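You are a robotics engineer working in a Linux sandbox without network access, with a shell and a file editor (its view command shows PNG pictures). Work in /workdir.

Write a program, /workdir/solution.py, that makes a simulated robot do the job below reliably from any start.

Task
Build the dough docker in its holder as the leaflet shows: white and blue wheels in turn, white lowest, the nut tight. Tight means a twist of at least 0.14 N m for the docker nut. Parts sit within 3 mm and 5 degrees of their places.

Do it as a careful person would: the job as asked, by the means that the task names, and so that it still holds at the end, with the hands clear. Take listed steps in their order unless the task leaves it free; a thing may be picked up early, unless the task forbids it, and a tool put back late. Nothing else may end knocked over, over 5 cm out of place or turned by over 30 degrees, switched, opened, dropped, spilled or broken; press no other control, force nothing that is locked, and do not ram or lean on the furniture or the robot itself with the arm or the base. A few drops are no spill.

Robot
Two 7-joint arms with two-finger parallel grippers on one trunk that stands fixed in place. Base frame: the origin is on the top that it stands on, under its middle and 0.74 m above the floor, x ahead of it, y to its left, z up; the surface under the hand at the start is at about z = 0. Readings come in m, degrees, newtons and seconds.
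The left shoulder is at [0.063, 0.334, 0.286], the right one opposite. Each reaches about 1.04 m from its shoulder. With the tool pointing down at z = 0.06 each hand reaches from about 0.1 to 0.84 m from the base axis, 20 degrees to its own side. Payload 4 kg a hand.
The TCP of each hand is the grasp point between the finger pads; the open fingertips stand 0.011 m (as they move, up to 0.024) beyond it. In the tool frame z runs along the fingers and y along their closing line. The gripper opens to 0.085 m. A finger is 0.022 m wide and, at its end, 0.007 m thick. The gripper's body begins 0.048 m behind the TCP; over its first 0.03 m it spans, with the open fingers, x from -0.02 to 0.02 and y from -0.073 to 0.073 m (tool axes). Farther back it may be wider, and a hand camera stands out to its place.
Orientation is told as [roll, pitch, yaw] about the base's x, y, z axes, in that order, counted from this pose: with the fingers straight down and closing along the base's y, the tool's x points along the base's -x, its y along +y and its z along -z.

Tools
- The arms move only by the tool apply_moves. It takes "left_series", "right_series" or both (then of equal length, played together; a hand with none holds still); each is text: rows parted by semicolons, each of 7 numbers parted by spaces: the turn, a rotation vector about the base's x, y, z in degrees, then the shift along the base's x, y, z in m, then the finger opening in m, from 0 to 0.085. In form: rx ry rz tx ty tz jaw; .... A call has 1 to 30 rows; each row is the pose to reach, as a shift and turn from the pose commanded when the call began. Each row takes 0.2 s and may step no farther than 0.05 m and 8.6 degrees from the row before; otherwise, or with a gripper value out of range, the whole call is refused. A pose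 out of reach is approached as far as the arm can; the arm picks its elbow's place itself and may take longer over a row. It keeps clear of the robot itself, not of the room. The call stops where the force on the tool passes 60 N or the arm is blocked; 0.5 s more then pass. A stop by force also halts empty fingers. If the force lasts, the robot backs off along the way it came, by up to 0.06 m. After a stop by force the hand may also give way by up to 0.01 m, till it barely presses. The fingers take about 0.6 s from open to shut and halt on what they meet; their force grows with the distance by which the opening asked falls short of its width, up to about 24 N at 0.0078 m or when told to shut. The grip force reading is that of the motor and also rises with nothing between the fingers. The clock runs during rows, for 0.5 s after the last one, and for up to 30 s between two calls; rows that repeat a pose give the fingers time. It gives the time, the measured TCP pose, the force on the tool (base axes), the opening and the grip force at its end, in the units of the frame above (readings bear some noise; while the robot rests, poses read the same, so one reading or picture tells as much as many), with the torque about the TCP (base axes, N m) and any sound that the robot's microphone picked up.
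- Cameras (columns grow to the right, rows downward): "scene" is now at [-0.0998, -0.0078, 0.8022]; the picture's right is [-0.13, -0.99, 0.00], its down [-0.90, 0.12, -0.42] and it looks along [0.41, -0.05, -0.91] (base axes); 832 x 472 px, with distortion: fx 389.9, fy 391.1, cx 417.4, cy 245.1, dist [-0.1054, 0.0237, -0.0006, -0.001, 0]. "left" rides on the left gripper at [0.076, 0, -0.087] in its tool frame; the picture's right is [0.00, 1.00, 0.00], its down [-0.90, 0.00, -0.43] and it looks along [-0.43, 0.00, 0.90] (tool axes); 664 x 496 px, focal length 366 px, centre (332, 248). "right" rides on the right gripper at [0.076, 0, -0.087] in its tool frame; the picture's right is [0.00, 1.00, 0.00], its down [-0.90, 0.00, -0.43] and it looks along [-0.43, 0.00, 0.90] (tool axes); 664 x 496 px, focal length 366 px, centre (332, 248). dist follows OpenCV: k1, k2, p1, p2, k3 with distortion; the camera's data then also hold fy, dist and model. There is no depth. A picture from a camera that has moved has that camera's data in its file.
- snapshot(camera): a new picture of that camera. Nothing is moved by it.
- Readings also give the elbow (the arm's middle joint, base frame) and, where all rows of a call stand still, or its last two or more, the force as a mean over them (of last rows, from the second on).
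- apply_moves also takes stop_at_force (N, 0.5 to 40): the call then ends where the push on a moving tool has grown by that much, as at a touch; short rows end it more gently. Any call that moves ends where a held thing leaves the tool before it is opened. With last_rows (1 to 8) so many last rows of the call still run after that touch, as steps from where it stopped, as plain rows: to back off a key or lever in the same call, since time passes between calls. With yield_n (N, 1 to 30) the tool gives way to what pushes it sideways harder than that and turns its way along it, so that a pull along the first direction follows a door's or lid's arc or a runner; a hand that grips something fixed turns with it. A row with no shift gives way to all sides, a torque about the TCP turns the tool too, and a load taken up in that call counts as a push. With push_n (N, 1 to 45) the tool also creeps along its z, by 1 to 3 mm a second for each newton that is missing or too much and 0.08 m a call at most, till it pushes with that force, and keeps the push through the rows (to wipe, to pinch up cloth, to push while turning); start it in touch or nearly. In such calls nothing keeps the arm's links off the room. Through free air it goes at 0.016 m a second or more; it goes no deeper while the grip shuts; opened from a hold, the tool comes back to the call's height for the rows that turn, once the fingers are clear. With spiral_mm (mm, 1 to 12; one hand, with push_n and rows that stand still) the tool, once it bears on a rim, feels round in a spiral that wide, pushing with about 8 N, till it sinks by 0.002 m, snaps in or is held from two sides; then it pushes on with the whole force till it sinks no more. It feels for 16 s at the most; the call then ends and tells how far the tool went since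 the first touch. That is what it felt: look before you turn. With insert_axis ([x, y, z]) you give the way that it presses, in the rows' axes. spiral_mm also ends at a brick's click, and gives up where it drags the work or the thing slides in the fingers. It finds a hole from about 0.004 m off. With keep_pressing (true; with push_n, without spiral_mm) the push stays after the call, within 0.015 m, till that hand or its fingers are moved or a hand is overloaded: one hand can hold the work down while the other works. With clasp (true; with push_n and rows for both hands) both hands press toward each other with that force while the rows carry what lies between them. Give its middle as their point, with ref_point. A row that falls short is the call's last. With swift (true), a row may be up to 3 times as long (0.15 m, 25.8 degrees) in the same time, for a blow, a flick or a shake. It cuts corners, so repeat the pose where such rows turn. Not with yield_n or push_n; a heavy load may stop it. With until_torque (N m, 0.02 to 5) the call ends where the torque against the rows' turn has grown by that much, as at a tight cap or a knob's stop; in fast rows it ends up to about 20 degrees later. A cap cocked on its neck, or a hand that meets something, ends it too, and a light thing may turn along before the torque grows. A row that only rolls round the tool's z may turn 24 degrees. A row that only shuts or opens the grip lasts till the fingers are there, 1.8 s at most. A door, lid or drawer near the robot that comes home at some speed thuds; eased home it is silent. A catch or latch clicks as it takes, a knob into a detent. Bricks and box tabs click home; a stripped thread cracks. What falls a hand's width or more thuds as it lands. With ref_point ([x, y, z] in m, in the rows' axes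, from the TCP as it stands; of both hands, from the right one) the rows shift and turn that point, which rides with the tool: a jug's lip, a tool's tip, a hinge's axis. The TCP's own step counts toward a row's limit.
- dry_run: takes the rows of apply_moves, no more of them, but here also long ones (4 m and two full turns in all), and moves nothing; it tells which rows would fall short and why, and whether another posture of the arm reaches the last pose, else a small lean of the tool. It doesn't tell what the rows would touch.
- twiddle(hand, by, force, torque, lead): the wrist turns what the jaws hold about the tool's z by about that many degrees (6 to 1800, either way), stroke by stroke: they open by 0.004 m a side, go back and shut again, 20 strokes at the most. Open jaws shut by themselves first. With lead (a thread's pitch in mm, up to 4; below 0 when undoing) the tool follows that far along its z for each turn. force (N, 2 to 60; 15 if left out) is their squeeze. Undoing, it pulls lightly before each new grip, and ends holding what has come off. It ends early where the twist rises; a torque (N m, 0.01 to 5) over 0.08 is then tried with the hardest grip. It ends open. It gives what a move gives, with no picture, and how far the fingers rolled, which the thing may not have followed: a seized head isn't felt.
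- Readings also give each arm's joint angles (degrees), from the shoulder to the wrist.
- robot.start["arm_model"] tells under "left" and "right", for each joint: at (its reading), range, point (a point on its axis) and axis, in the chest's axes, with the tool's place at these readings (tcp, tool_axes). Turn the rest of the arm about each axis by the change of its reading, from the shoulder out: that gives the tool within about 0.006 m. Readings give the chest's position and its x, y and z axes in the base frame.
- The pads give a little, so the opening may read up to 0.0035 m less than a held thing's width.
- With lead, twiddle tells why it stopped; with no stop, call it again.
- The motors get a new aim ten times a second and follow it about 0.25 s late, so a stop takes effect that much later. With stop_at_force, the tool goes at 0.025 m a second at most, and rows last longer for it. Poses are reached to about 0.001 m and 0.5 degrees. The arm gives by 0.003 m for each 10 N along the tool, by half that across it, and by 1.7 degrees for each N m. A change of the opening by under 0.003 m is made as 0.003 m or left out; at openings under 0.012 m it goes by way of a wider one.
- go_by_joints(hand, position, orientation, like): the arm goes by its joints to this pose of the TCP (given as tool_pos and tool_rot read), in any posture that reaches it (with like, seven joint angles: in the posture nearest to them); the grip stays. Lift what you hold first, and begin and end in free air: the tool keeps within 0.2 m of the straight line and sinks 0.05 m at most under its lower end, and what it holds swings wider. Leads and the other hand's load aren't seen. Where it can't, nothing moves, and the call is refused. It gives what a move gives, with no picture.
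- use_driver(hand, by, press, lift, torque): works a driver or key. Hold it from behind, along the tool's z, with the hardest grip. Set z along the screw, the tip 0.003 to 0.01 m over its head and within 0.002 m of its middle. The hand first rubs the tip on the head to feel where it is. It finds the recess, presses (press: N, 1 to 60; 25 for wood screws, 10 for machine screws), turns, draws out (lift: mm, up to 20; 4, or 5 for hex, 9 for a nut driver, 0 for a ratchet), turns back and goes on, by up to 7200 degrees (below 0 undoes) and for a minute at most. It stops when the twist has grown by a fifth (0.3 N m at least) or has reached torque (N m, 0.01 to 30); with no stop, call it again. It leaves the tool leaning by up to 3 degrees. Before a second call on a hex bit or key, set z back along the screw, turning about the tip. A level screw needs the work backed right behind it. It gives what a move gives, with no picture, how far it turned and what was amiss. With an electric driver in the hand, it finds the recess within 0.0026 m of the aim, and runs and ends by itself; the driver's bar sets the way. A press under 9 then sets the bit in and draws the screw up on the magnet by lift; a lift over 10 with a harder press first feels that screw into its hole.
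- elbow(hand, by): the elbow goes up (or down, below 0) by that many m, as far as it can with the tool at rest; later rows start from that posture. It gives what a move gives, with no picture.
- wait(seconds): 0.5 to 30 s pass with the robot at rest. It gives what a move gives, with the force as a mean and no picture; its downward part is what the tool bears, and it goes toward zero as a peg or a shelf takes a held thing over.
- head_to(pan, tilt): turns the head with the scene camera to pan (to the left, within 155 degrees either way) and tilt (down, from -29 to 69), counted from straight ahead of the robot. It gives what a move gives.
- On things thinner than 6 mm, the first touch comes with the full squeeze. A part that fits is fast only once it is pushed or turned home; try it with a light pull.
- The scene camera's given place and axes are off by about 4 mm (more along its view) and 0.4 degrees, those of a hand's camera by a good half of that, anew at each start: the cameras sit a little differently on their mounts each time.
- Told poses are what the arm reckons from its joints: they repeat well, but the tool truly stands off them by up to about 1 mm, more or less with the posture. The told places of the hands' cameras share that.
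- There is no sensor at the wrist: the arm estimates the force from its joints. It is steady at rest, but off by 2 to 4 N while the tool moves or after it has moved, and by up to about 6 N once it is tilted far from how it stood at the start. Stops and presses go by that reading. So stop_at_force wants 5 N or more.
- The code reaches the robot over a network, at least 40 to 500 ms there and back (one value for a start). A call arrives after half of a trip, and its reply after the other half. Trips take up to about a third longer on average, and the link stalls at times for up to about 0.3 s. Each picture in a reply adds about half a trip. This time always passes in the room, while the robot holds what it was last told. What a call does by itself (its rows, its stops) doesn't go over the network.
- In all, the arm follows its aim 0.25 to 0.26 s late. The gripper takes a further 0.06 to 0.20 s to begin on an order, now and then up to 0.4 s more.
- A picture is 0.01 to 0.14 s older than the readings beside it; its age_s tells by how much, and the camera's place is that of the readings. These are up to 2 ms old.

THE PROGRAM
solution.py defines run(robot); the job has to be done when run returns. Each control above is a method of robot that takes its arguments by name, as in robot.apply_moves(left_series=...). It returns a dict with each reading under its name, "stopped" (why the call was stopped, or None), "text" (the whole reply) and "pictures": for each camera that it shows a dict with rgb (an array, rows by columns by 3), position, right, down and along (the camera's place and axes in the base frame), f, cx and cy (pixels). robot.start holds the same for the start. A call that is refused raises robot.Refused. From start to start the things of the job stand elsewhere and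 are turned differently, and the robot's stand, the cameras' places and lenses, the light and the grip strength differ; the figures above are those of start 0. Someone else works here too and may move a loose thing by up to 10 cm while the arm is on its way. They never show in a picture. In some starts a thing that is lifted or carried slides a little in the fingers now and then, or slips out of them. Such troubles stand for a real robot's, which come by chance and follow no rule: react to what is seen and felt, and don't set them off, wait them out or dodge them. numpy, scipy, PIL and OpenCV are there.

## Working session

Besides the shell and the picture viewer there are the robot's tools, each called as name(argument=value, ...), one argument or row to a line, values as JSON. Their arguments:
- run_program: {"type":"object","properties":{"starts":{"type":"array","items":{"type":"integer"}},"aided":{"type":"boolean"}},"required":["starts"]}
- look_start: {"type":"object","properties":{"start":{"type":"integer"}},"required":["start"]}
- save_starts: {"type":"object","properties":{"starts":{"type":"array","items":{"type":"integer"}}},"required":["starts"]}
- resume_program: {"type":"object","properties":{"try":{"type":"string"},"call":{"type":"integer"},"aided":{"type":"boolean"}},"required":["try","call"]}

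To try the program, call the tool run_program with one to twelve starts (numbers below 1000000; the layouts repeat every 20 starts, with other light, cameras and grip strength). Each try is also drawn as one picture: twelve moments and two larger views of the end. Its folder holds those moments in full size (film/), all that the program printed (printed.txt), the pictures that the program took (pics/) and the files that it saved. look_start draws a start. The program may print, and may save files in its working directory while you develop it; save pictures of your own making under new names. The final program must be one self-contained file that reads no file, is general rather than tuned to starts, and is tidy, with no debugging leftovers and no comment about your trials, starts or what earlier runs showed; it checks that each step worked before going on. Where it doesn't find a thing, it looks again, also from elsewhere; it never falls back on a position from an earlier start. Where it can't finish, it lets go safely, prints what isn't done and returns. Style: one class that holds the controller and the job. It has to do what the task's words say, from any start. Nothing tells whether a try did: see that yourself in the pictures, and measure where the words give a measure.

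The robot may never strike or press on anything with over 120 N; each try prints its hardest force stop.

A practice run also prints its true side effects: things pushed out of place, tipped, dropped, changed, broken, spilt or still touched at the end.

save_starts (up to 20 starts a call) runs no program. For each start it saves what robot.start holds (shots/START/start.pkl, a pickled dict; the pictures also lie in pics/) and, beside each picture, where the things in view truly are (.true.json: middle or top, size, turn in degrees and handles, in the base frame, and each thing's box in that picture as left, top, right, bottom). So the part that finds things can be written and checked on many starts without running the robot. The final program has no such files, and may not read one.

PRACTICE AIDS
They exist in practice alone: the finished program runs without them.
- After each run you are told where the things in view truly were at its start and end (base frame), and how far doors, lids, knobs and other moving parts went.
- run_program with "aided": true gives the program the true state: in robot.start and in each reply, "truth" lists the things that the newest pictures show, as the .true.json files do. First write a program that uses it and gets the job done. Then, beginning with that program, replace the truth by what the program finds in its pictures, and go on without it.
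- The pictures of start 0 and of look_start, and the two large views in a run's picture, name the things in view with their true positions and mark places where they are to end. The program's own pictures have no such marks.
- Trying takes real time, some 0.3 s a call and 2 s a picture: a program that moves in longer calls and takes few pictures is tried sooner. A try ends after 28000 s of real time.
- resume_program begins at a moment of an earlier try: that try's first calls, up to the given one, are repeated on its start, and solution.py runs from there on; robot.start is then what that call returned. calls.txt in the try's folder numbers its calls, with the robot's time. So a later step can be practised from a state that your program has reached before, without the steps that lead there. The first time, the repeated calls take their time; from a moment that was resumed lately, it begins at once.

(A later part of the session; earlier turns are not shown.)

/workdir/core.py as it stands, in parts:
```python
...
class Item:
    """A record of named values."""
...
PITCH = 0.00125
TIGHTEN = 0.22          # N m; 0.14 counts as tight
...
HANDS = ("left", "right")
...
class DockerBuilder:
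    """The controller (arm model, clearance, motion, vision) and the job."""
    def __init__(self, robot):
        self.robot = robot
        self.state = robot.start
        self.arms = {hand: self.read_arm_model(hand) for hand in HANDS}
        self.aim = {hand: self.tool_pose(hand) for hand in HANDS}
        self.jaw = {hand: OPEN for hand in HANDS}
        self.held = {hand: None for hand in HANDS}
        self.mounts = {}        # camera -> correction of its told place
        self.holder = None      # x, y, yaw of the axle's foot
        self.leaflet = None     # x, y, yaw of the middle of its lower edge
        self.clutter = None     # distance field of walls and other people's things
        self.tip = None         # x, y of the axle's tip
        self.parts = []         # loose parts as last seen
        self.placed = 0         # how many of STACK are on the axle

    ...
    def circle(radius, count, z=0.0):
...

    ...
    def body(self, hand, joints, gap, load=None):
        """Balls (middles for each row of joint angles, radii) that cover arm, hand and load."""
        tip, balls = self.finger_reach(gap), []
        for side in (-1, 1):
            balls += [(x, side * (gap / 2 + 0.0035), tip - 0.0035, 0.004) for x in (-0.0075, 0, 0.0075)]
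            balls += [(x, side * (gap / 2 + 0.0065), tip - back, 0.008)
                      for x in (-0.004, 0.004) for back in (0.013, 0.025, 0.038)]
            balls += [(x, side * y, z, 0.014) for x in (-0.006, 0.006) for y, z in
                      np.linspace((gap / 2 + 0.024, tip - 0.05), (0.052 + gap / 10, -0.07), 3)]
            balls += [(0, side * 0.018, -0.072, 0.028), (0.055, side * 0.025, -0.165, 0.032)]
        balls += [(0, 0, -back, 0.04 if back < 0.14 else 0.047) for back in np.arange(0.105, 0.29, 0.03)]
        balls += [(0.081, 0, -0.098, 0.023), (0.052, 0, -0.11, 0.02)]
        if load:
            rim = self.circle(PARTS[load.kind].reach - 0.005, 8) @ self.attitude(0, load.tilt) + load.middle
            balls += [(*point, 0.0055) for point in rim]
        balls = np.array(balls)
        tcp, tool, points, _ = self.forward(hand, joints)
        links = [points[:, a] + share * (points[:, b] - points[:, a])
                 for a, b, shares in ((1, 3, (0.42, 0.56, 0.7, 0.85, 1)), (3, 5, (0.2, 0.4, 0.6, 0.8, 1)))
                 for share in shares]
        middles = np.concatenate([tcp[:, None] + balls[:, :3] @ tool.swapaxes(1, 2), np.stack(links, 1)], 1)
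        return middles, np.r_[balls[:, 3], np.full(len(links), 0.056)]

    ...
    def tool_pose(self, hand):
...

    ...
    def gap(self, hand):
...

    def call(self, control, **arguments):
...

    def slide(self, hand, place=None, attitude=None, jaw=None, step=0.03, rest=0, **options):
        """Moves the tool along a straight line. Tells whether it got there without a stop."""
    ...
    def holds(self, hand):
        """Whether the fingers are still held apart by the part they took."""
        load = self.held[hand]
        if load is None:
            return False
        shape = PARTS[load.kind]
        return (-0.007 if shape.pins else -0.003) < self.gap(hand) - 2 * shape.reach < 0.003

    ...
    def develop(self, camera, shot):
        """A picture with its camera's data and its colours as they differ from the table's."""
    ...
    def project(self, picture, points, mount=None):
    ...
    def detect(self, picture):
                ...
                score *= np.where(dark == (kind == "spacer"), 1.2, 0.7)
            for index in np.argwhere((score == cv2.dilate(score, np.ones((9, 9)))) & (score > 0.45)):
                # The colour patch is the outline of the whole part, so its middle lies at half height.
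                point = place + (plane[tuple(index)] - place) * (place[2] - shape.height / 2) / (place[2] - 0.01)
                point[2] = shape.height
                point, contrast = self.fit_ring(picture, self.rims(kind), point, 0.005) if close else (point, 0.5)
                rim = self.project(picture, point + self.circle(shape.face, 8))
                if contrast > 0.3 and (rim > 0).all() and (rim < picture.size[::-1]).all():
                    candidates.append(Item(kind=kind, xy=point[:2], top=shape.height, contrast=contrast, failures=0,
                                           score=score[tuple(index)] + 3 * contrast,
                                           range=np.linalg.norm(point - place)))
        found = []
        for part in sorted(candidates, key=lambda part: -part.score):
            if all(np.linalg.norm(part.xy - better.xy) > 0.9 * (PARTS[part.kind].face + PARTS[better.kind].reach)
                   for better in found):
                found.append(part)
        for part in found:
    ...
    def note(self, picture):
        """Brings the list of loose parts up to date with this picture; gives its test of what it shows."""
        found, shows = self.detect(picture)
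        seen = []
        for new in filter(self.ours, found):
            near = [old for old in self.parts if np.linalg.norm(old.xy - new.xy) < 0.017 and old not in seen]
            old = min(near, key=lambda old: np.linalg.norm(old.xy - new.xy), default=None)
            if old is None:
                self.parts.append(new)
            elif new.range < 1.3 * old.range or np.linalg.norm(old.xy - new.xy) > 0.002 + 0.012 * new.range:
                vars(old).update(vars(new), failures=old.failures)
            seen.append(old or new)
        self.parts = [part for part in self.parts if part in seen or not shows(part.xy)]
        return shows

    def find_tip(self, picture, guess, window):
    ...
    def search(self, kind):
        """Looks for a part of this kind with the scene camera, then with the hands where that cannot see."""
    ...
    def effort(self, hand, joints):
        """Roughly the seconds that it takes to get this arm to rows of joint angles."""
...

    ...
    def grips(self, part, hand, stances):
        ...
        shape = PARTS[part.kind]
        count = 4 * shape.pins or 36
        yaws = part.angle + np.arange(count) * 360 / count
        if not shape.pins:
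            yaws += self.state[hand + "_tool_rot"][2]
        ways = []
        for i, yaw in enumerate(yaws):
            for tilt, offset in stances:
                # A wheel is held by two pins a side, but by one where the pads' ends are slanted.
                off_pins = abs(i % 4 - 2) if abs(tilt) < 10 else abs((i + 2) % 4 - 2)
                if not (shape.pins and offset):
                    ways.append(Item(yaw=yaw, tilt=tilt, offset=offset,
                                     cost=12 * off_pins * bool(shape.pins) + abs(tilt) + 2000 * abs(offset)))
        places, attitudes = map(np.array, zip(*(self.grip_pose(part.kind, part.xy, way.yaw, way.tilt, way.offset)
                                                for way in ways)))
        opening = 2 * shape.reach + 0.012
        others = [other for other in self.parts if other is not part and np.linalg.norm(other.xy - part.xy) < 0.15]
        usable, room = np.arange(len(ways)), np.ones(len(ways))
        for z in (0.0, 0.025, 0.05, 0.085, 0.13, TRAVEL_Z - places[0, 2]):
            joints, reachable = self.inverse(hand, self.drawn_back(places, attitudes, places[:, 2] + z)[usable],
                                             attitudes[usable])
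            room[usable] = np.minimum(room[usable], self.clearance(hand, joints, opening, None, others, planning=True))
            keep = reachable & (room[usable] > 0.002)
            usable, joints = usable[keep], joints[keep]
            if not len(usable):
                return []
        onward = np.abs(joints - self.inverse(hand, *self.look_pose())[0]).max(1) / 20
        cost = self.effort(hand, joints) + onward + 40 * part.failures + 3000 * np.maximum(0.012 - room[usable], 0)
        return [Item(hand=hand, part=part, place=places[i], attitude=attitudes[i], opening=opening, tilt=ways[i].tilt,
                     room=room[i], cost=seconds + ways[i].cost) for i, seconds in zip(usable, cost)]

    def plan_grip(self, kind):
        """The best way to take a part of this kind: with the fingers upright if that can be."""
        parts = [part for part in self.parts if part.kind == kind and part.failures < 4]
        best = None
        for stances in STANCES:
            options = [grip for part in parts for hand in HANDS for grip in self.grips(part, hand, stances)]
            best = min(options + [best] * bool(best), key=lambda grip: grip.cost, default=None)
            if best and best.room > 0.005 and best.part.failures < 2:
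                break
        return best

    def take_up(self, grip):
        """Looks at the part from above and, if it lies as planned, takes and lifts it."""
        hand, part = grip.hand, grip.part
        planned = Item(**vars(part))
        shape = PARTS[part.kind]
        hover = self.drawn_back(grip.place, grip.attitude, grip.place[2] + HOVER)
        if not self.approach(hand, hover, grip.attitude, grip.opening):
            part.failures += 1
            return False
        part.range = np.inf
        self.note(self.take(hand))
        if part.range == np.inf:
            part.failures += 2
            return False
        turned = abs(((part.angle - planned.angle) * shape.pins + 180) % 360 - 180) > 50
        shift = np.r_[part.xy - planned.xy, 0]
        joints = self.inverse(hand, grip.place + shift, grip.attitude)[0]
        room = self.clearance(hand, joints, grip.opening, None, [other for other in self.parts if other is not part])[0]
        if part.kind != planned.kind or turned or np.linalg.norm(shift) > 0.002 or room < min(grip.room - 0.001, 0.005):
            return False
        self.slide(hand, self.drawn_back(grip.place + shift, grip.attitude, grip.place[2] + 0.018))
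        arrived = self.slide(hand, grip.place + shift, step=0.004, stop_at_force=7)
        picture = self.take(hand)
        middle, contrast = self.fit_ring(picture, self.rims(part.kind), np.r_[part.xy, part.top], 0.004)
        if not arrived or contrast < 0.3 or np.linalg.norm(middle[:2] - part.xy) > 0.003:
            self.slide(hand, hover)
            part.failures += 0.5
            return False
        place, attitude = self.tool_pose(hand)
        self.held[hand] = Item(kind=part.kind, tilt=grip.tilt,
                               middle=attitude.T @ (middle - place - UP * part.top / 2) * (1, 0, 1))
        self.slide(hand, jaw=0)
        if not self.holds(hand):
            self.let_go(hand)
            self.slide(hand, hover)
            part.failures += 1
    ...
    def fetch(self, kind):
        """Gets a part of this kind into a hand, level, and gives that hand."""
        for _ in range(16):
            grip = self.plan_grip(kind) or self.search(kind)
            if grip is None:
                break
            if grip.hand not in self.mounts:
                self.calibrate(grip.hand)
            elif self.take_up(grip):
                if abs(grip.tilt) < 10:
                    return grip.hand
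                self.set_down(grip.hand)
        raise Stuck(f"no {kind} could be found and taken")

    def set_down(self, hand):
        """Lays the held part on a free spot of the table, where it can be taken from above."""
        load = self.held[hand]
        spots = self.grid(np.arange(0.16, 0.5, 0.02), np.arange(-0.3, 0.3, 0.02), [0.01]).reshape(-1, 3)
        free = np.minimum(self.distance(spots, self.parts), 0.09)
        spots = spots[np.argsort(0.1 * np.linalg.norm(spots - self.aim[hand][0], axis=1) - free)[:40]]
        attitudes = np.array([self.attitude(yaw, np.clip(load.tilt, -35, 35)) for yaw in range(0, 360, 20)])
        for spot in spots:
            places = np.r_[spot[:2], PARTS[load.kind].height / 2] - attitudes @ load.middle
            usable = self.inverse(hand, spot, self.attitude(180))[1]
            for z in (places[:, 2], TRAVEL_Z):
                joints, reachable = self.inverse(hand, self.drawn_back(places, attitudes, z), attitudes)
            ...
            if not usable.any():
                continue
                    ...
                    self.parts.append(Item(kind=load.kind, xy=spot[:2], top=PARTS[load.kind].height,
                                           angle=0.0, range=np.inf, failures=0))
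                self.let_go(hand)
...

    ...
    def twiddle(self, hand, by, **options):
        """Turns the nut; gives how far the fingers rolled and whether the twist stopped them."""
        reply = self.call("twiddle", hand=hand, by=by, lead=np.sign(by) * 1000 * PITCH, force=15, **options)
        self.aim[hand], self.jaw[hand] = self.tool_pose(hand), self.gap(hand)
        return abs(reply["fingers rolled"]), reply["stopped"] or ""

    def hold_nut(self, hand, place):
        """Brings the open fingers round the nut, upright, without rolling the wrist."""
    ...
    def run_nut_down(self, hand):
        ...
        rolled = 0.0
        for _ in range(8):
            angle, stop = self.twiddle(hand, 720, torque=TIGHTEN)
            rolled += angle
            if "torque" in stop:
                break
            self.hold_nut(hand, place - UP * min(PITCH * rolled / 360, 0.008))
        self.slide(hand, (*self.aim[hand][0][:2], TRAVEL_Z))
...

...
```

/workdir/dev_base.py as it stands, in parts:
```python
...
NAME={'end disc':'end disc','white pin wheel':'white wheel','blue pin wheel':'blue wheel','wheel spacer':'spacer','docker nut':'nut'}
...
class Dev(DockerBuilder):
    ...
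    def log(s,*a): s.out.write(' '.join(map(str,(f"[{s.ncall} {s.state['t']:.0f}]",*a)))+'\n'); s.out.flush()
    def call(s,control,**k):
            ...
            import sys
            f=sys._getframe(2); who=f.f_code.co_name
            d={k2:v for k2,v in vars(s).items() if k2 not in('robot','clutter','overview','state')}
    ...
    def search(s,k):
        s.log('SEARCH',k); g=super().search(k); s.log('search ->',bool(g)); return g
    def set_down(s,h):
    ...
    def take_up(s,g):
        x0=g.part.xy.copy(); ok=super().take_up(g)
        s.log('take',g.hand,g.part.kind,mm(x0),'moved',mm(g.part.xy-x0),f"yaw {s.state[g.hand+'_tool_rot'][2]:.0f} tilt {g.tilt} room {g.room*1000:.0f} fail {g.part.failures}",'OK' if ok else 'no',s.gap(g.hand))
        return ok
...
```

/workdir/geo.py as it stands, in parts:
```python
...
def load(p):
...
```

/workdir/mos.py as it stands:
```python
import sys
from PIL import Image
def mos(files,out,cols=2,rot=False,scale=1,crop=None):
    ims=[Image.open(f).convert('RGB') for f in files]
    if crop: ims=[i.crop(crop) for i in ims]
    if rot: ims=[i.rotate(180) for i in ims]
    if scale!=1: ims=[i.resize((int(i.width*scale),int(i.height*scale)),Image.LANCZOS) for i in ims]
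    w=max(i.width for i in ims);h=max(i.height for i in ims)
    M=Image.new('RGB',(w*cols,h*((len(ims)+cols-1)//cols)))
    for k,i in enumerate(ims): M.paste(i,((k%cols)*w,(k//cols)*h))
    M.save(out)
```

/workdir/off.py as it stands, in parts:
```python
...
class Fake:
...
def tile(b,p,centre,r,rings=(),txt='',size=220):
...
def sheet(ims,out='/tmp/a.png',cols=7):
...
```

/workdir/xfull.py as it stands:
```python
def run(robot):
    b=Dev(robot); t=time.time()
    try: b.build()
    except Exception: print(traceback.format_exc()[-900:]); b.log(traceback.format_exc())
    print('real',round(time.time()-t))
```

View /tmp/a.png

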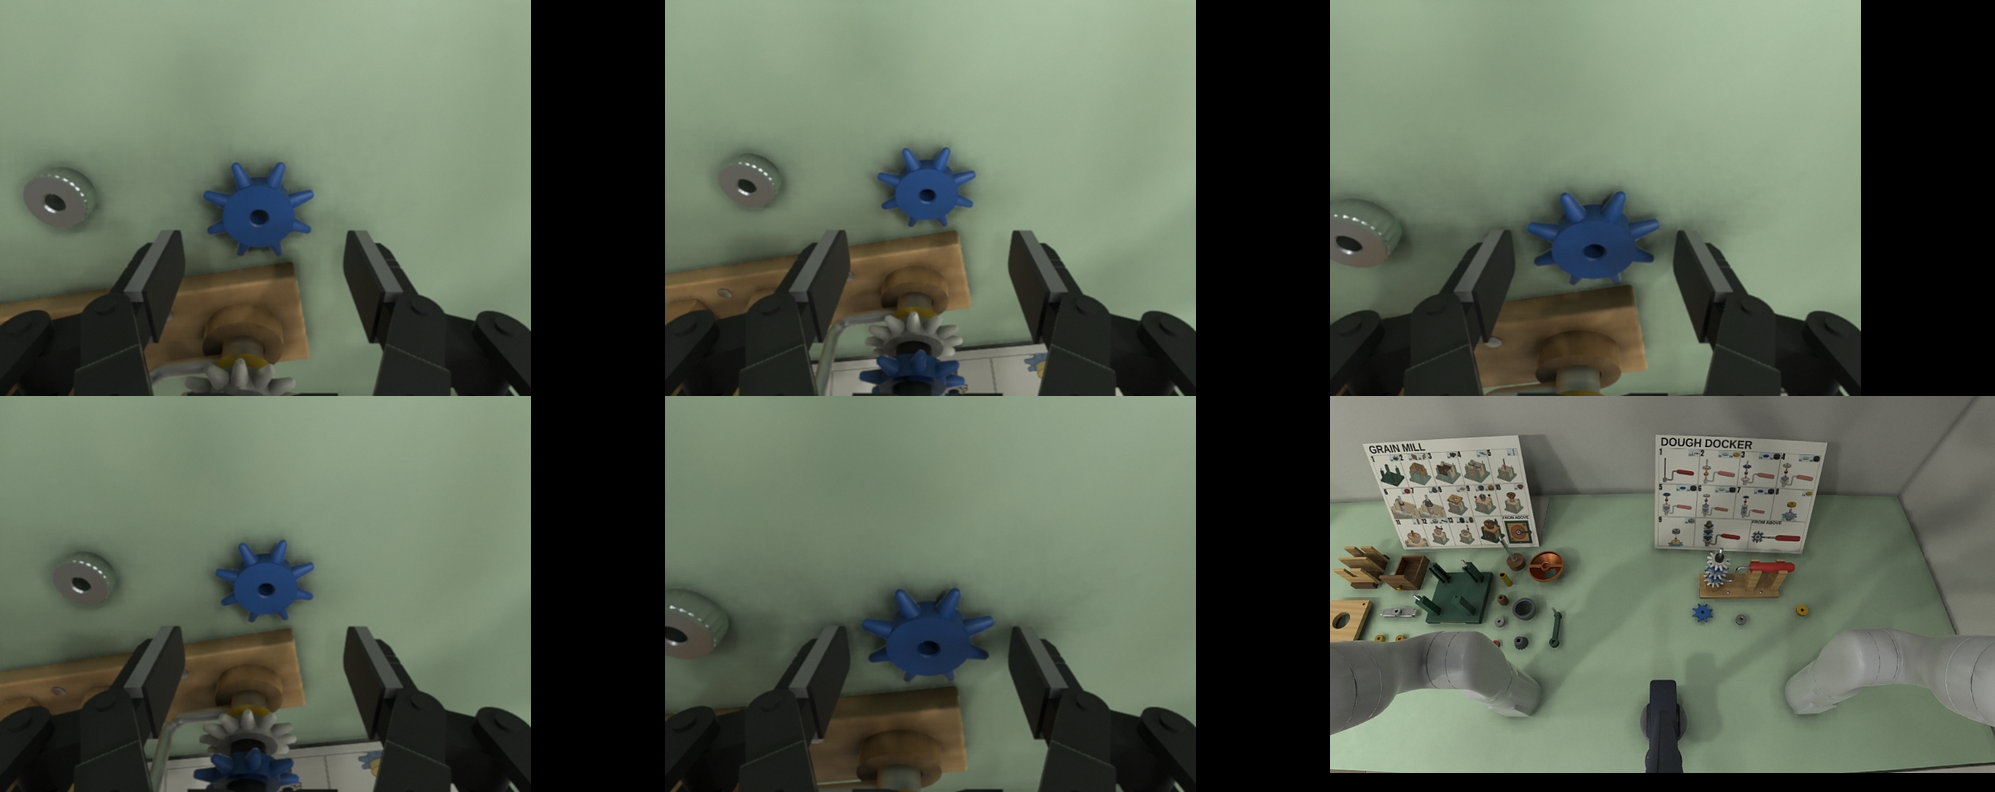

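View /tmp/b.png

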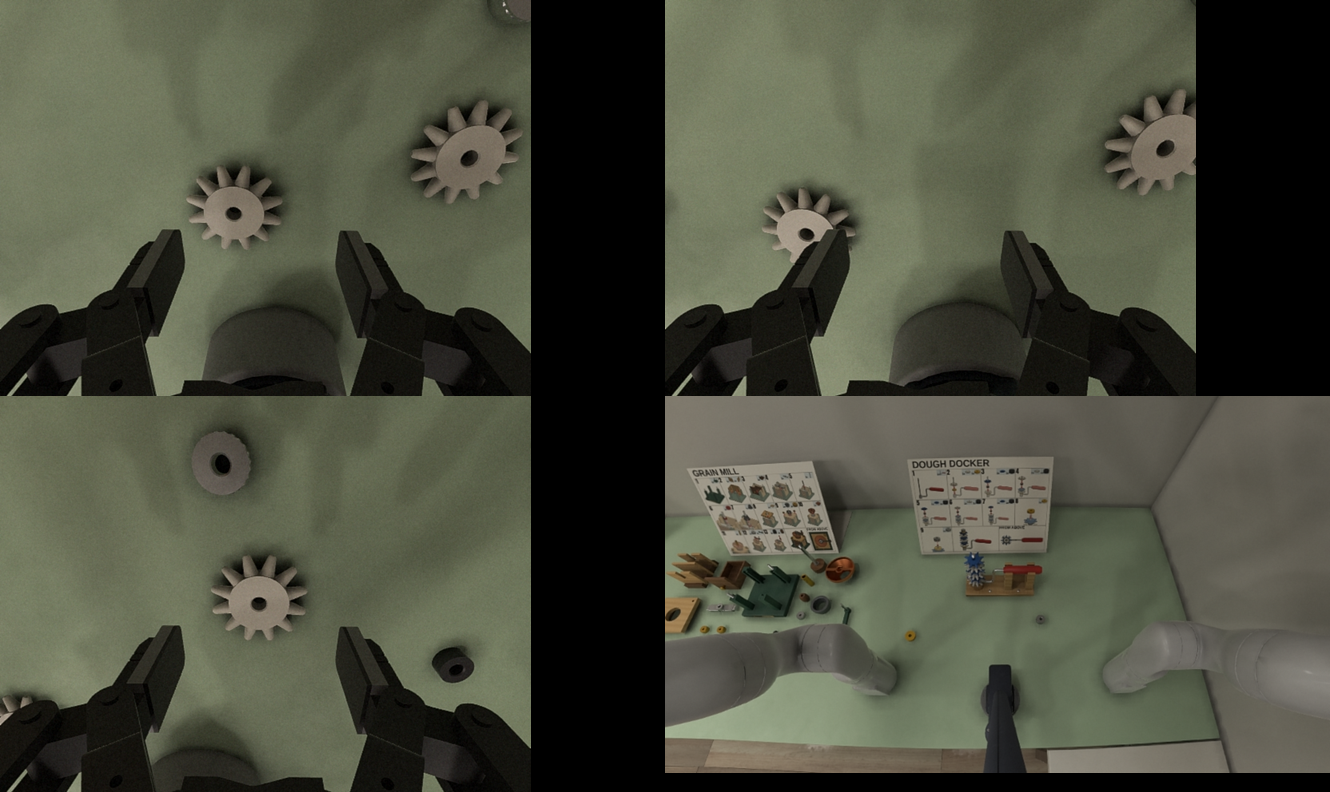

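```bash
cd /workdir && ls runs/011_start11 | grep -v "^d0"; ls runs/011_start11/film; tail -5 runs/011_start14/calls.txt | cut -c1-200; ls -la --time-style=full-iso runs/011_start14/ | grep -v " d0" | cut -c30-; cat > t20.py <<'E'
from off import *
import pickle
ims=[]
for s in range(20):
    st=pickle.load(open(f'shots/{s}/start.pkl','rb')); b=DockerBuilder(Fake(st))
    p=b.develop('scene',st['pictures']['scene']); p.rgb=st['pictures']['scene']['rgb']
    for h in HANDS:
        pl,at=b.tool_pose(h); c=pl+at@(0,0,-0.1); px=b.project(p,c)
        if 40<px[0]<790 and 30<px[1]<440:
            rings=[(pl+(b.circle(0.047,40,-0.092))@at.T,(255,0,0)),(pl+(b.circle(0.07,40,-0.135))@at.T,(0,255,0)),(pl+np.linspace(0,0.1,30)[:,None]*at[:,0]+at[:,2]*-0.135,(255,255,0))]
            ims.append(tile(b,p,c,0.15,rings,f'{s} {h}',300))
print(len(ims)); sheet(ims[:18],cols=6)
E
python t20.py
```

```text
calls.txt
film
film.png
log.txt
pics
printed.txt
solution.py
00_0s.png
01_24s.png
02_69s.png
03_95s.png
04_120s.png
05_152s.png
06_194s.png
07_245s.png
08_305s.png
09_378s.png
10_466s.png
11_573s.png
326 566.9 s apply_moves
327 627.1 s twiddle
328 627.9 s apply_moves
329 693.1 s apply_moves
330 696.6 s go_by_joints

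2288 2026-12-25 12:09:07.344921011 +0000 .
4096 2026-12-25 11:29:59.161026466 +0000 ..
7548 1970-01-01 00:00:00.000000000 +0000 calls.txt
4096 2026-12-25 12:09:07.308921013 +0000 film
2944 1970-01-01 00:00:00.000000000 +0000 film.png
6073 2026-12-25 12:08:17.541259149 +0000 log.txt
4096 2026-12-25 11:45:13.860778310 +0000 pics
 111 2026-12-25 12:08:27.882411074 +0000 printed.txt
4815 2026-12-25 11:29:58.748287902 +0000 solution.py
18
```

View /tmp/a.png

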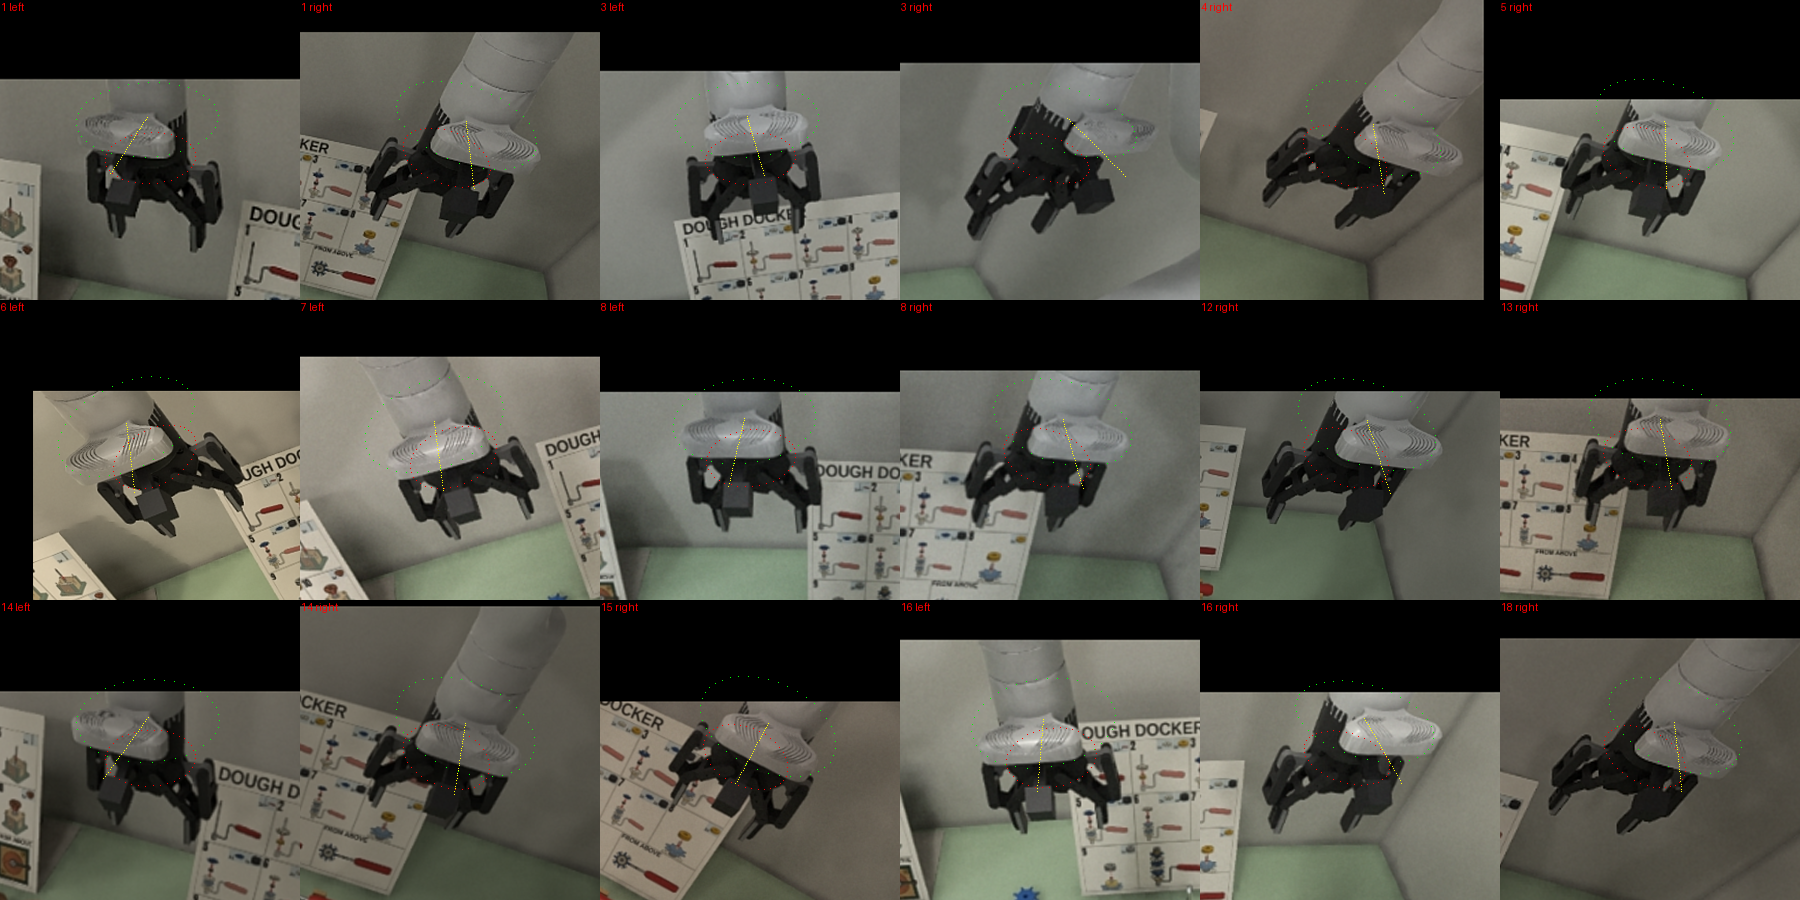

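```bash
cd /workdir && cat > t20.py <<'E'
from off import *
import pickle
ims=[]
for s,h in ((3,'right'),(4,'right'),(18,'right')):
    st=pickle.load(open(f'shots/{s}/start.pkl','rb')); b=DockerBuilder(Fake(st))
    p=b.develop('scene',st['pictures']['scene']); p.rgb=(255*(st['pictures']['scene']['rgb']/255.)**0.5).astype(np.uint8)
    pl,at=b.tool_pose(h); c=pl+at@(0,0,-0.1); px=b.project(p,c); print(st[h+'_tool_rot'])
    rings=[(pl+(b.circle(0.047,120,-0.092))@at.T,(255,0,0)),(pl+(b.circle(0.047,120,-0.135))@at.T,(0,255,0)),(pl+np.linspace(0,0.1,11)[:,None]*-at[:,0]+at[:,2]*-0.135,(255,255,0))]
    ims.append(tile(b,p,c,0.11,rings,f'{s} {h}',600))
sheet(ims,cols=3)
from mos import mos
mos(['runs/011_start11/film/'+f for f in ('10_466s.png','08_305s.png')],'/tmp/b.png',2)
E
python t20.py
```

```text
[0.0, 0.2, 0.2]
[0.0, -0.1, 0.1]
[0.1, -0.1, 0.0]
```

View /tmp/a.png

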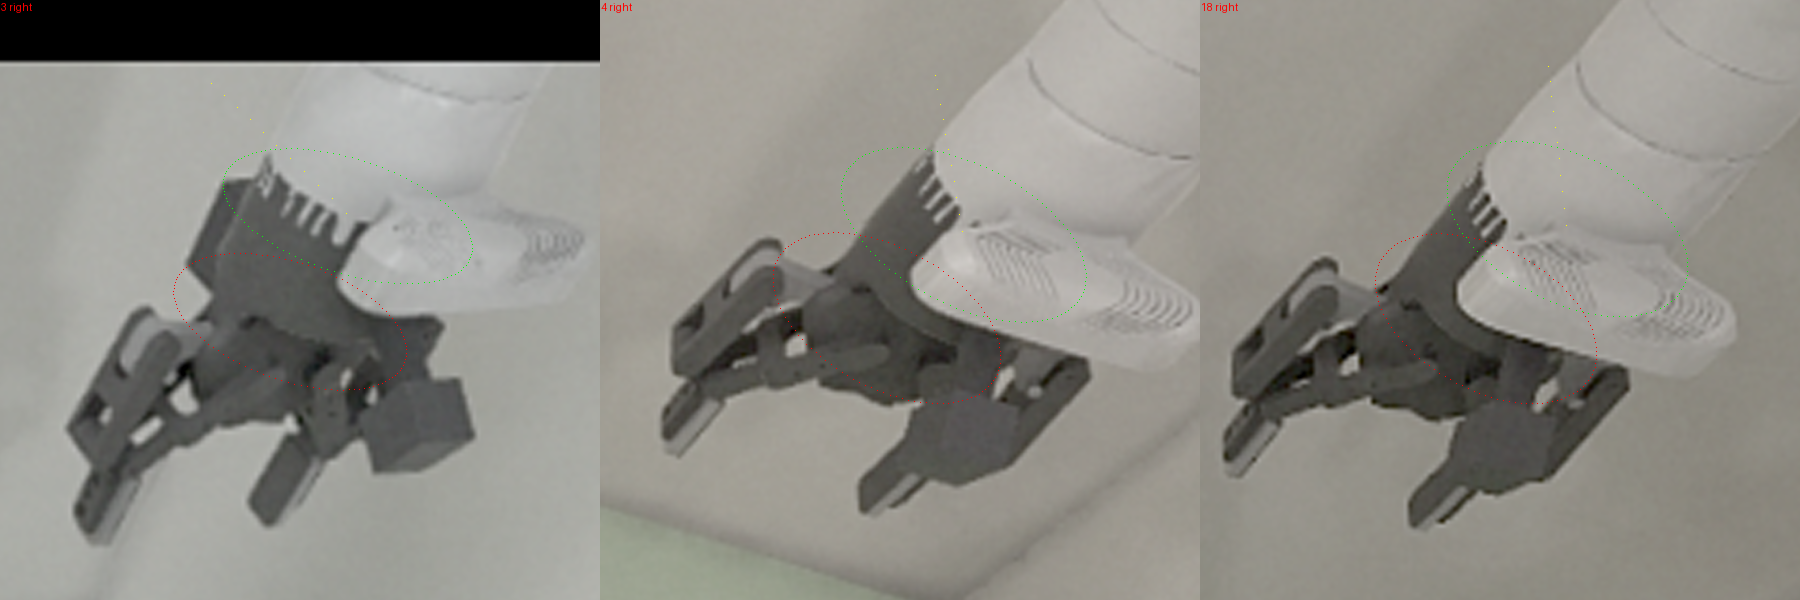

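View /tmp/b.png

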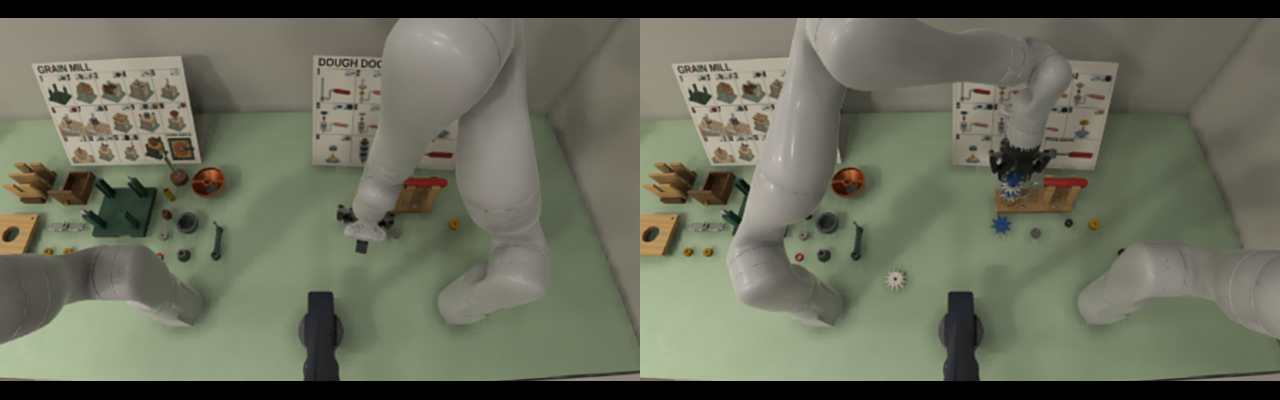

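```bash
cd /workdir && cat > t20.py <<'E'
from off import *
import pickle
ims=[]
def box(x0,x1,y,z0,z1):
    t=np.linspace(0,1,40)[:,None]; c=np.array([(x,yy,z) for x in (x0,x1) for yy in(-y,y) for z in (z0,z1)]); P=[]
    for i in range(8):
        for j in range(i):
            if (c[i]!=c[j]).sum()==1: P.append(c[i]+t*(c[j]-c[i]))
    return np.concatenate(P)
L=[]
for s in range(20):
    st=pickle.load(open(f'shots/{s}/start.pkl','rb')); b=DockerBuilder(Fake(st))
    for cam in ('scene','left','right'):
      p=b.develop(cam,st['pictures'][cam]); p.rgb=(255*(st['pictures'][cam]['rgb']/255.)**0.5).astype(np.uint8)
      for h in HANDS:
        if h==cam: continue
        pl,at=b.tool_pose(h); c=pl+at@(-0.03,0,-0.11); px=b.project(p,c); v=(p.place-c); d=np.linalg.norm(v); v=at.T@v/d
        if 10<px[0]<p.size[1]-10 and 10<px[1]<p.size[0]-10 and v[0]<0.55:
            L.append((s,cam,h,v.round(2)))
            ims.append(tile(b,p,c,0.07,[(pl+box(-0.035,-0.052,0.016,-0.092,-0.128)@at.T,(255,0,0))],f'{s} {cam} {h}',400))
print(L); sheet(ims[:8],cols=4)
E
python t20.py
```

```text
[]Traceback (most recent call last):
  File "/workdir/t20.py", line 21, in <module>
    print(L); sheet(ims[:8],cols=4)
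              ~~~~~^^^^^^^^^^^^^^^^
  File "/workdir/off.py", line 29, in sheet
    w=ims[0].width;M=Image.new('RGB',(w*cols,w*max(1,(len(ims)+cols-1)//cols)))
      ~~~^^^
IndexError: list index out of range
```

View /tmp/a.png

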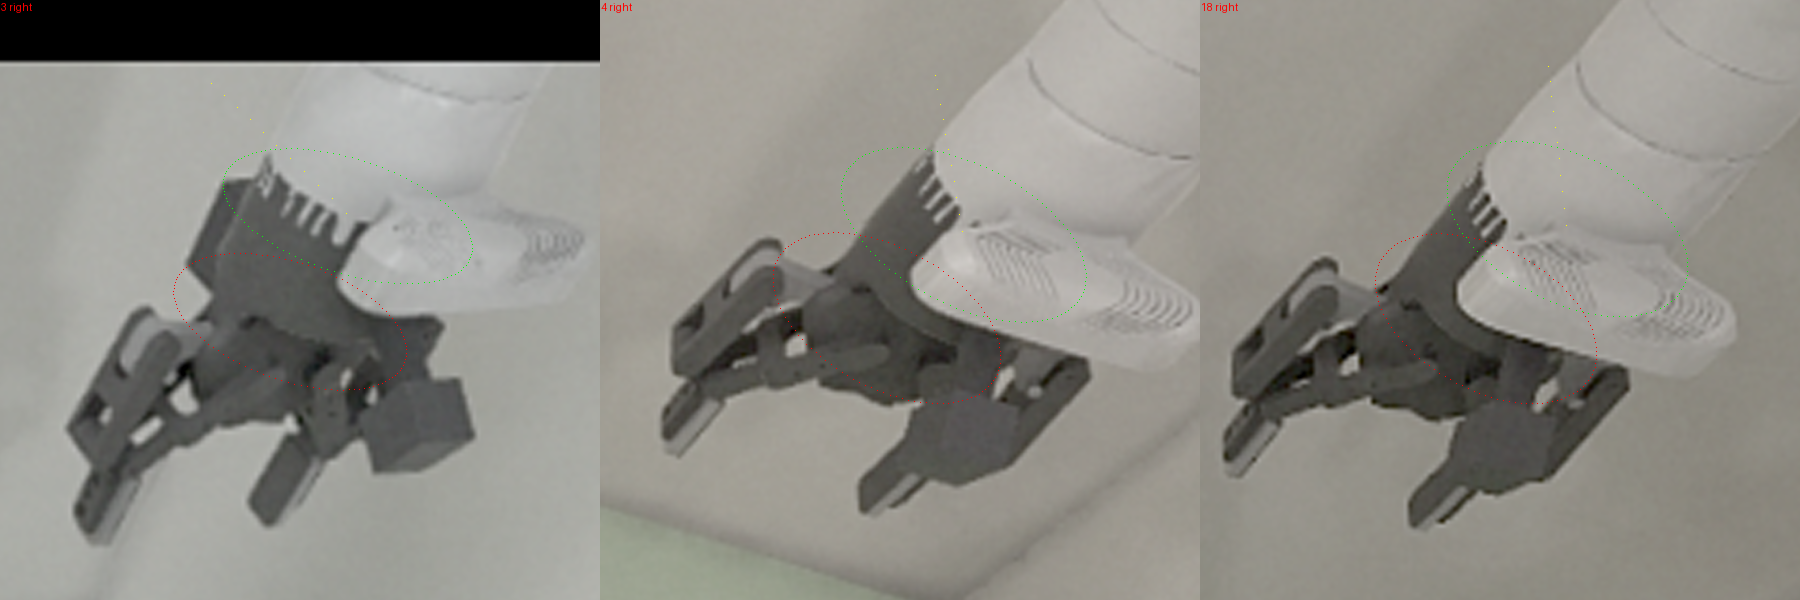

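```bash
cd /workdir && grep -h -A3 "take .* blue wheel.*OK" runs/009_start0/log.txt runs/011_*/log.txt | grep -E "take|load" | cut -c1-140; grep -h "take .* white wheel.*OK" runs/009_start0/log.txt runs/011_*/log.txt | awk '{print $NF}' | tr '\n' ' '; cat runs/011_start14/printed.txt; grep -n twiddle runs/011_start7/log.txt | cut -c1-220; free -m
```

```text
[78 144] take right blue wheel [229.6, 152.8] moved [0.2, 0.1] yaw -124 tilt 0 room 31 fail 0 OK 0.0531
[81 148]   load True [0.3, -0.0, 15.9] -> [-0.2, 0.1, 16.8] 0 0.0531
[166 293] take left blue wheel [386.9, 121.3] moved [1.4, -1.1] yaw -124 tilt 0 room 56 fail 0 OK 0.0529
[169 296]   load True [0.4, -0.0, 16.6] -> [0.3, 0.4, 15.3] 0 0.0529
[83 135] take left blue wheel [414.4, 119.8] moved [-0.4, -0.1] yaw -158 tilt 0 room 20 fail 0 OK 0.0528
[85 137]   load True [0.1, 0.0, 16.0] -> [0.1, 0.8, 16.7] 0 0.0528
[170 287] take right blue wheel [365.4, 208.7] moved [-1.4, 1.0] yaw 157 tilt 0 room 43 fail 0 OK 0.0528
[173 291]   load True [0.3, -0.0, 16.4] -> [0.2, -0.2, 16.5] 0 0.0528
[247 398] take left blue wheel [180.3, 395.6] moved [0.4, 0.2] yaw 176 tilt -25 room 44 fail 0 OK 0.056
[255 413] take left blue wheel [320.0, 280.0] moved [-0.1, -0.8] yaw -158 tilt 0 room 58 fail 0 no 0.0688
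[262 422] take left blue wheel [319.9, 279.2] moved [0.1, 0.0] yaw -136 tilt 0 room 58 fail 0 OK 0.0532
[265 425]   load True [-0.3, -0.0, 16.2] -> [-0.1, 0.8, 16.6] 0 0.0532
[79 144] take right blue wheel [229.5, 188.5] moved [0.3, -0.5] yaw -157 tilt 0 room 52 fail 0 OK 0.0529
[82 147]   load True [-0.4, 0.0, 16.2] -> [0.1, 0.6, 15.9] 0 0.0529
[166 277] take left blue wheel [486.5, 189.8] moved [-0.9, -0.6] yaw -139 tilt 0 room 54 fail 0 OK 0.0529
[169 280]   load True [-0.3, -0.0, 16.3] -> [-1.4, -0.8, 16.4] 0 0.0529
[253 411] take right blue wheel [467.5, 77.4] moved [0.3, -1.7] yaw -130 tilt 0 room 11 fail 0 OK 0.0529
[256 416]   load True [0.0, 0.0, 16.3] -> [-0.2, 0.4, 16.6] 0 0.0529
0.0552 0.0547 0.0547 0.0549 0.0549 0.0549 0.0547 0.0547 0.0547 Not done: the controller broke the call off; the robot may have moved. Still to go on the axle: nut.
real 2308
90:[300 534]    twiddle   [0.3453, -0.0821, 0.1959] [1.4, 0.8, 0.0] ['fingers rolled: 720.0', 'strokes: 5']
91:[302 593]    twiddle   [0.3452, -0.0826, 0.1929] [1.5, 1.9, -1.4] ['fingers rolled: 720.0', 'strokes: 5']
92:[304 662]    twiddle STOP the twist at the wrist rose to the torque asked for [0.3445, -0.0834, 0.1915] [3.9, 1.1, 0.9] ['fingers rolled: 701.0', 'strokes: 6']
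               total        used        free      shared  buff/cache   available
Mem:            3984         320        3500          13         385        3664
Swap:              0           0           0grep: runs/009_start0/log.txt: No such file or directory
grep: runs/009_start0/log.txt: No such file or directory
```

```bash
cd /workdir && cp core.py core_v1.py && python - <<'E'
import re
s=open('core.py').read()
def rep(a,b,n=1):
    global s
    assert s.count(a)==n,(s.count(a),a)
    s=s.replace(a,b)
rep("""        balls += [(0.081, 0, -0.098, 0.023), (0.052, 0, -0.11, 0.02)]
""","""        balls += [(0.081, 0, -0.098, 0.023), (0.052, 0, -0.11, 0.02)]
        balls += [(-0.041, y, z, 0.016) for y in (-0.008, 0.008) for z in (-0.1, -0.12)]
""")
rep("""        self.placed = 0         # how many""","""        self.mishaps = []       # grips that failed
        self.placed = 0         # how many""")
rep("""(-0.007 if shape.pins else -0.003) < self.gap""","""(-0.013 if shape.pins else -0.003) < self.gap""")
rep("contrast=contrast, failures=0,","contrast=contrast,")
rep("vars(old).update(vars(new), failures=old.failures)","vars(old).update(vars(new))")
rep("angle=0.0, range=np.inf, failures=0))","angle=0.0, range=np.inf))")
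rep("""                # A wheel is held by two pins a side, but by one where the pads' ends are slanted.
                off_pins = abs(i % 4 - 2) if abs(tilt) < 10 else abs((i + 2) % 4 - 2)
                if not (shape.pins and offset):
                    ways.append(Item(yaw=yaw, tilt=tilt, offset=offset,
                                     cost=12 * off_pins * bool(shape.pins) + abs(tilt) + 2000 * abs(offset)))
""","""                # A wheel is held by two pins a side, but by one where slanted pads would miss the second.
                steady = abs(tilt) <= (0 if shape.pins == 8 else 10)
                off_pins = abs((i if steady else i + 2) % 4 - 2) * bool(shape.pins)
                if not (shape.pins and offset):
                    ways.append(Item(yaw=yaw, tilt=tilt, offset=offset, steady=steady,
                                     cost=12 * off_pins + abs(tilt) + 2000 * abs(offset) + 25 * (not steady)))
""")
rep("""        cost = self.effort(hand, joints) + onward + 40 * part.failures + 3000 * np.maximum(0.012 - room[usable], 0)
        return [Item(hand=hand, part=part, place=places[i], attitude=attitudes[i], opening=opening, tilt=ways[i].tilt,
                     room=room[i], cost=seconds + ways[i].cost) for i, seconds in zip(usable, cost)]
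""","""        cost = self.effort(hand, joints) + onward + 3000 * np.maximum(0.012 - room[usable], 0)
        # What lies close to the axle goes first, before the stack is in the way.
        cost += 400 * min(np.linalg.norm(part.xy - self.holder[:2]), 0.13)
        failed = np.zeros(len(ways))
        for mishap in self.mishaps_at(part.xy):
            likeness = (attitudes * mishap.attitude).sum(1)
            failed += (likeness[:, 0] > 0.8) & (likeness[:, 2] > 0.997)
            cost += 20
        return [Item(hand=hand, part=part, place=places[i], attitude=attitudes[i], opening=opening, tilt=ways[i].tilt,
                     steady=ways[i].steady, room=room[i], failed=failed[i], cost=seconds + ways[i].cost + 60 * failed[i])
                for i, seconds in zip(usable, cost)]

    def mishaps_at(self, xy):
        return [mishap for mishap in self.mishaps if np.linalg.norm(mishap.xy - xy) < 0.012]

    def note_mishap(self, grip, weight=1):
        self.mishaps.append(Item(xy=grip.part.xy, attitude=grip.attitude, weight=weight))
""")
rep("""        parts = [part for part in self.parts if part.kind == kind and part.failures < 4]
""","""        parts = [part for part in self.parts
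                 if part.kind == kind and sum(mishap.weight for mishap in self.mishaps_at(part.xy)) < 9]
""")
rep("if best and best.room > 0.005 and best.part.failures < 2:","if best and best.room > 0.005 and not best.failed:")
rep("""            part.failures += 1
            return False
        part.range = np.inf""","""            self.note_mishap(grip)
            return False
        part.range = np.inf""")
rep("""            part.failures += 2
            return False
""","""            self.note_mishap(grip, weight=3)
            self.parts = [other for other in self.parts if other is not part]
            return False
""")
rep("""            self.slide(hand, hover)
            part.failures += 0.5
""","""            self.slide(hand, hover)
            self.note_mishap(grip)
""")
rep("""            self.slide(hand, hover)
            part.failures += 1
""","""            self.slide(hand, hover)
            self.note_mishap(grip)
""")
rep("""                if abs(grip.tilt) < 10:
""","""                if grip.steady:
""")
rep("for _ in range(16):\n            grip","for _ in range(24):\n            grip")
rep('''        reply = self.call("twiddle", hand=hand, by=by, lead=np.sign(by) * 1000 * PITCH, force=15, **options)
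''','''        try:
            reply = self.call("twiddle", hand=hand, by=by, lead=np.sign(by) * 1000 * PITCH, force=15, **options)
        except self.robot.Refused:
            reply = {**self.call("wait", seconds=0.5), "fingers rolled": 0.0}
''')
rep('''        for _ in range(8):
            angle, stop = self.twiddle(hand, 720, torque=TIGHTEN)
            rolled += angle
            if "torque" in stop:
                break
''','''        for _ in range(20):
            angle, stop = self.twiddle(hand, 300, torque=TIGHTEN)
            rolled += angle
            if "torque" in stop and angle < 20:
                break
''')
open('core.py','w').write(s)
d=open('dev_base.py').read()
d=d.replace("fail {g.part.failures}","fail {len(s.mishaps_at(g.part.xy))}")
d=d.replace("""s.log('SEARCH',k); g=super().search(k); s.log('search ->',bool(g)); return g""",
"""s.log('SEARCH',k); s.want=k; g=super().search(k); s.log('search ->',bool(g)); return g
    def note(s,p):
        r=super().note(p)
        if p.camera=='scene' and getattr(s,'want',None): s.log('  truth',[{a:b for a,b in t.items() if a not in('box','name')} for t in s.state.get('truth',[]) if NAME.get(t['name'])==s.want and np.linalg.norm(np.array(t['centre'][:2])-s.holder[:2])>0.004])
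        return r
    def twiddle(s,h,by,**k):
        t=time.time(); r=super().twiddle(h,by,**k); s.log('  tw real',round(time.time()-t),s.state[h+'_torque'],s.state[h+'_tool_rot'],s.gap(h)); return r
    def take(s,c):
        import sys
        s.who=sys._getframe(1).f_code.co_name
        if s.who=='calibrate' and s.n<8 and s.n%3==1: s.who='side'; s.call('snapshot',camera='scene'); s.who='calibrate'
        return super().take(c)""")
d=d.replace("f=sys._getframe(2); who=f.f_code.co_name","who=s.who")
open('dev_base.py','w').write(d)
E
cat xfull.py | head -3; cat core.py dev_base.py xfull.py > solution.py; cat t5.py; python -c "
import json;print(json.load(open('shots/3/pics/000_scene.true.json'))[:3])" | cut -c1-900
```

```text
def run(robot):
    b=Dev(robot); t=time.time()
    try: b.build()
from off import *
import collections
for s in range(20):
    st=pickle.load(open(f'shots/{s}/start.pkl','rb')); b=DockerBuilder(Fake(st))
    th=sum((json.load(open(f'shots/{s}/pics/000_{c}.true.json'))['things'] for c in ('scene','left','right')),[])
    b.overview=b.develop('scene',st['pictures']['scene']); b.map_table(); b.note(b.overview)
    T={(NAME[x['name']],tuple(x['centre'][:2]),x['yaw']) for x in th if x['name'] in NAME}
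    false=[(p.kind,p.xy.round(2).tolist()) for p in b.parts if min(np.linalg.norm(p.xy-t[1]) for t in T)>0.022]
    n=len(b.parts)
    fr=[x for x in th if x['name']=='docker frame'][0]['centre'];lf=[x for x in th if x['name']=='leaflet']
    b.holder=np.array([fr[0],fr[1]+0.089,0]); b.leaflet=np.array([lf[0]['centre'][0]-0.0965,lf[0]['centre'][1],0]) if lf else b.leaflet
    b.parts=[Item(kind=k,xy=np.array(xy),top=PARTS[k].height,angle=yaw,failures=0) for k,xy,yaw in T]
    out=[];t=time.time()
    for p in b.parts:
        g=[max([x.room for h in HANDS for x in b.grips(p,h,st_)],default=0) for st_ in STANCES]
        if g[0]<0.005: out.append(f"{p.kind[:5]} {[int(v*1000) for v in g]}")
    print(s,n,len(T),false,[int(b.inverse(h,*b.look_pose())[1][0]) for h in HANDS],out,f'{time.time()-t:.0f}s')Traceback (most recent call last):
  File "<string>", line 2, in <module>
    import json;print(json.load(open('shots/3/pics/000_scene.true.json'))[:3])
                      ~~~~~~~~~~~~~~~~~~~~~~~~~~~~~~~~~~~~~~~~~~~~~~~~~~~^^^^
KeyError: slice(None, 3, None)
```

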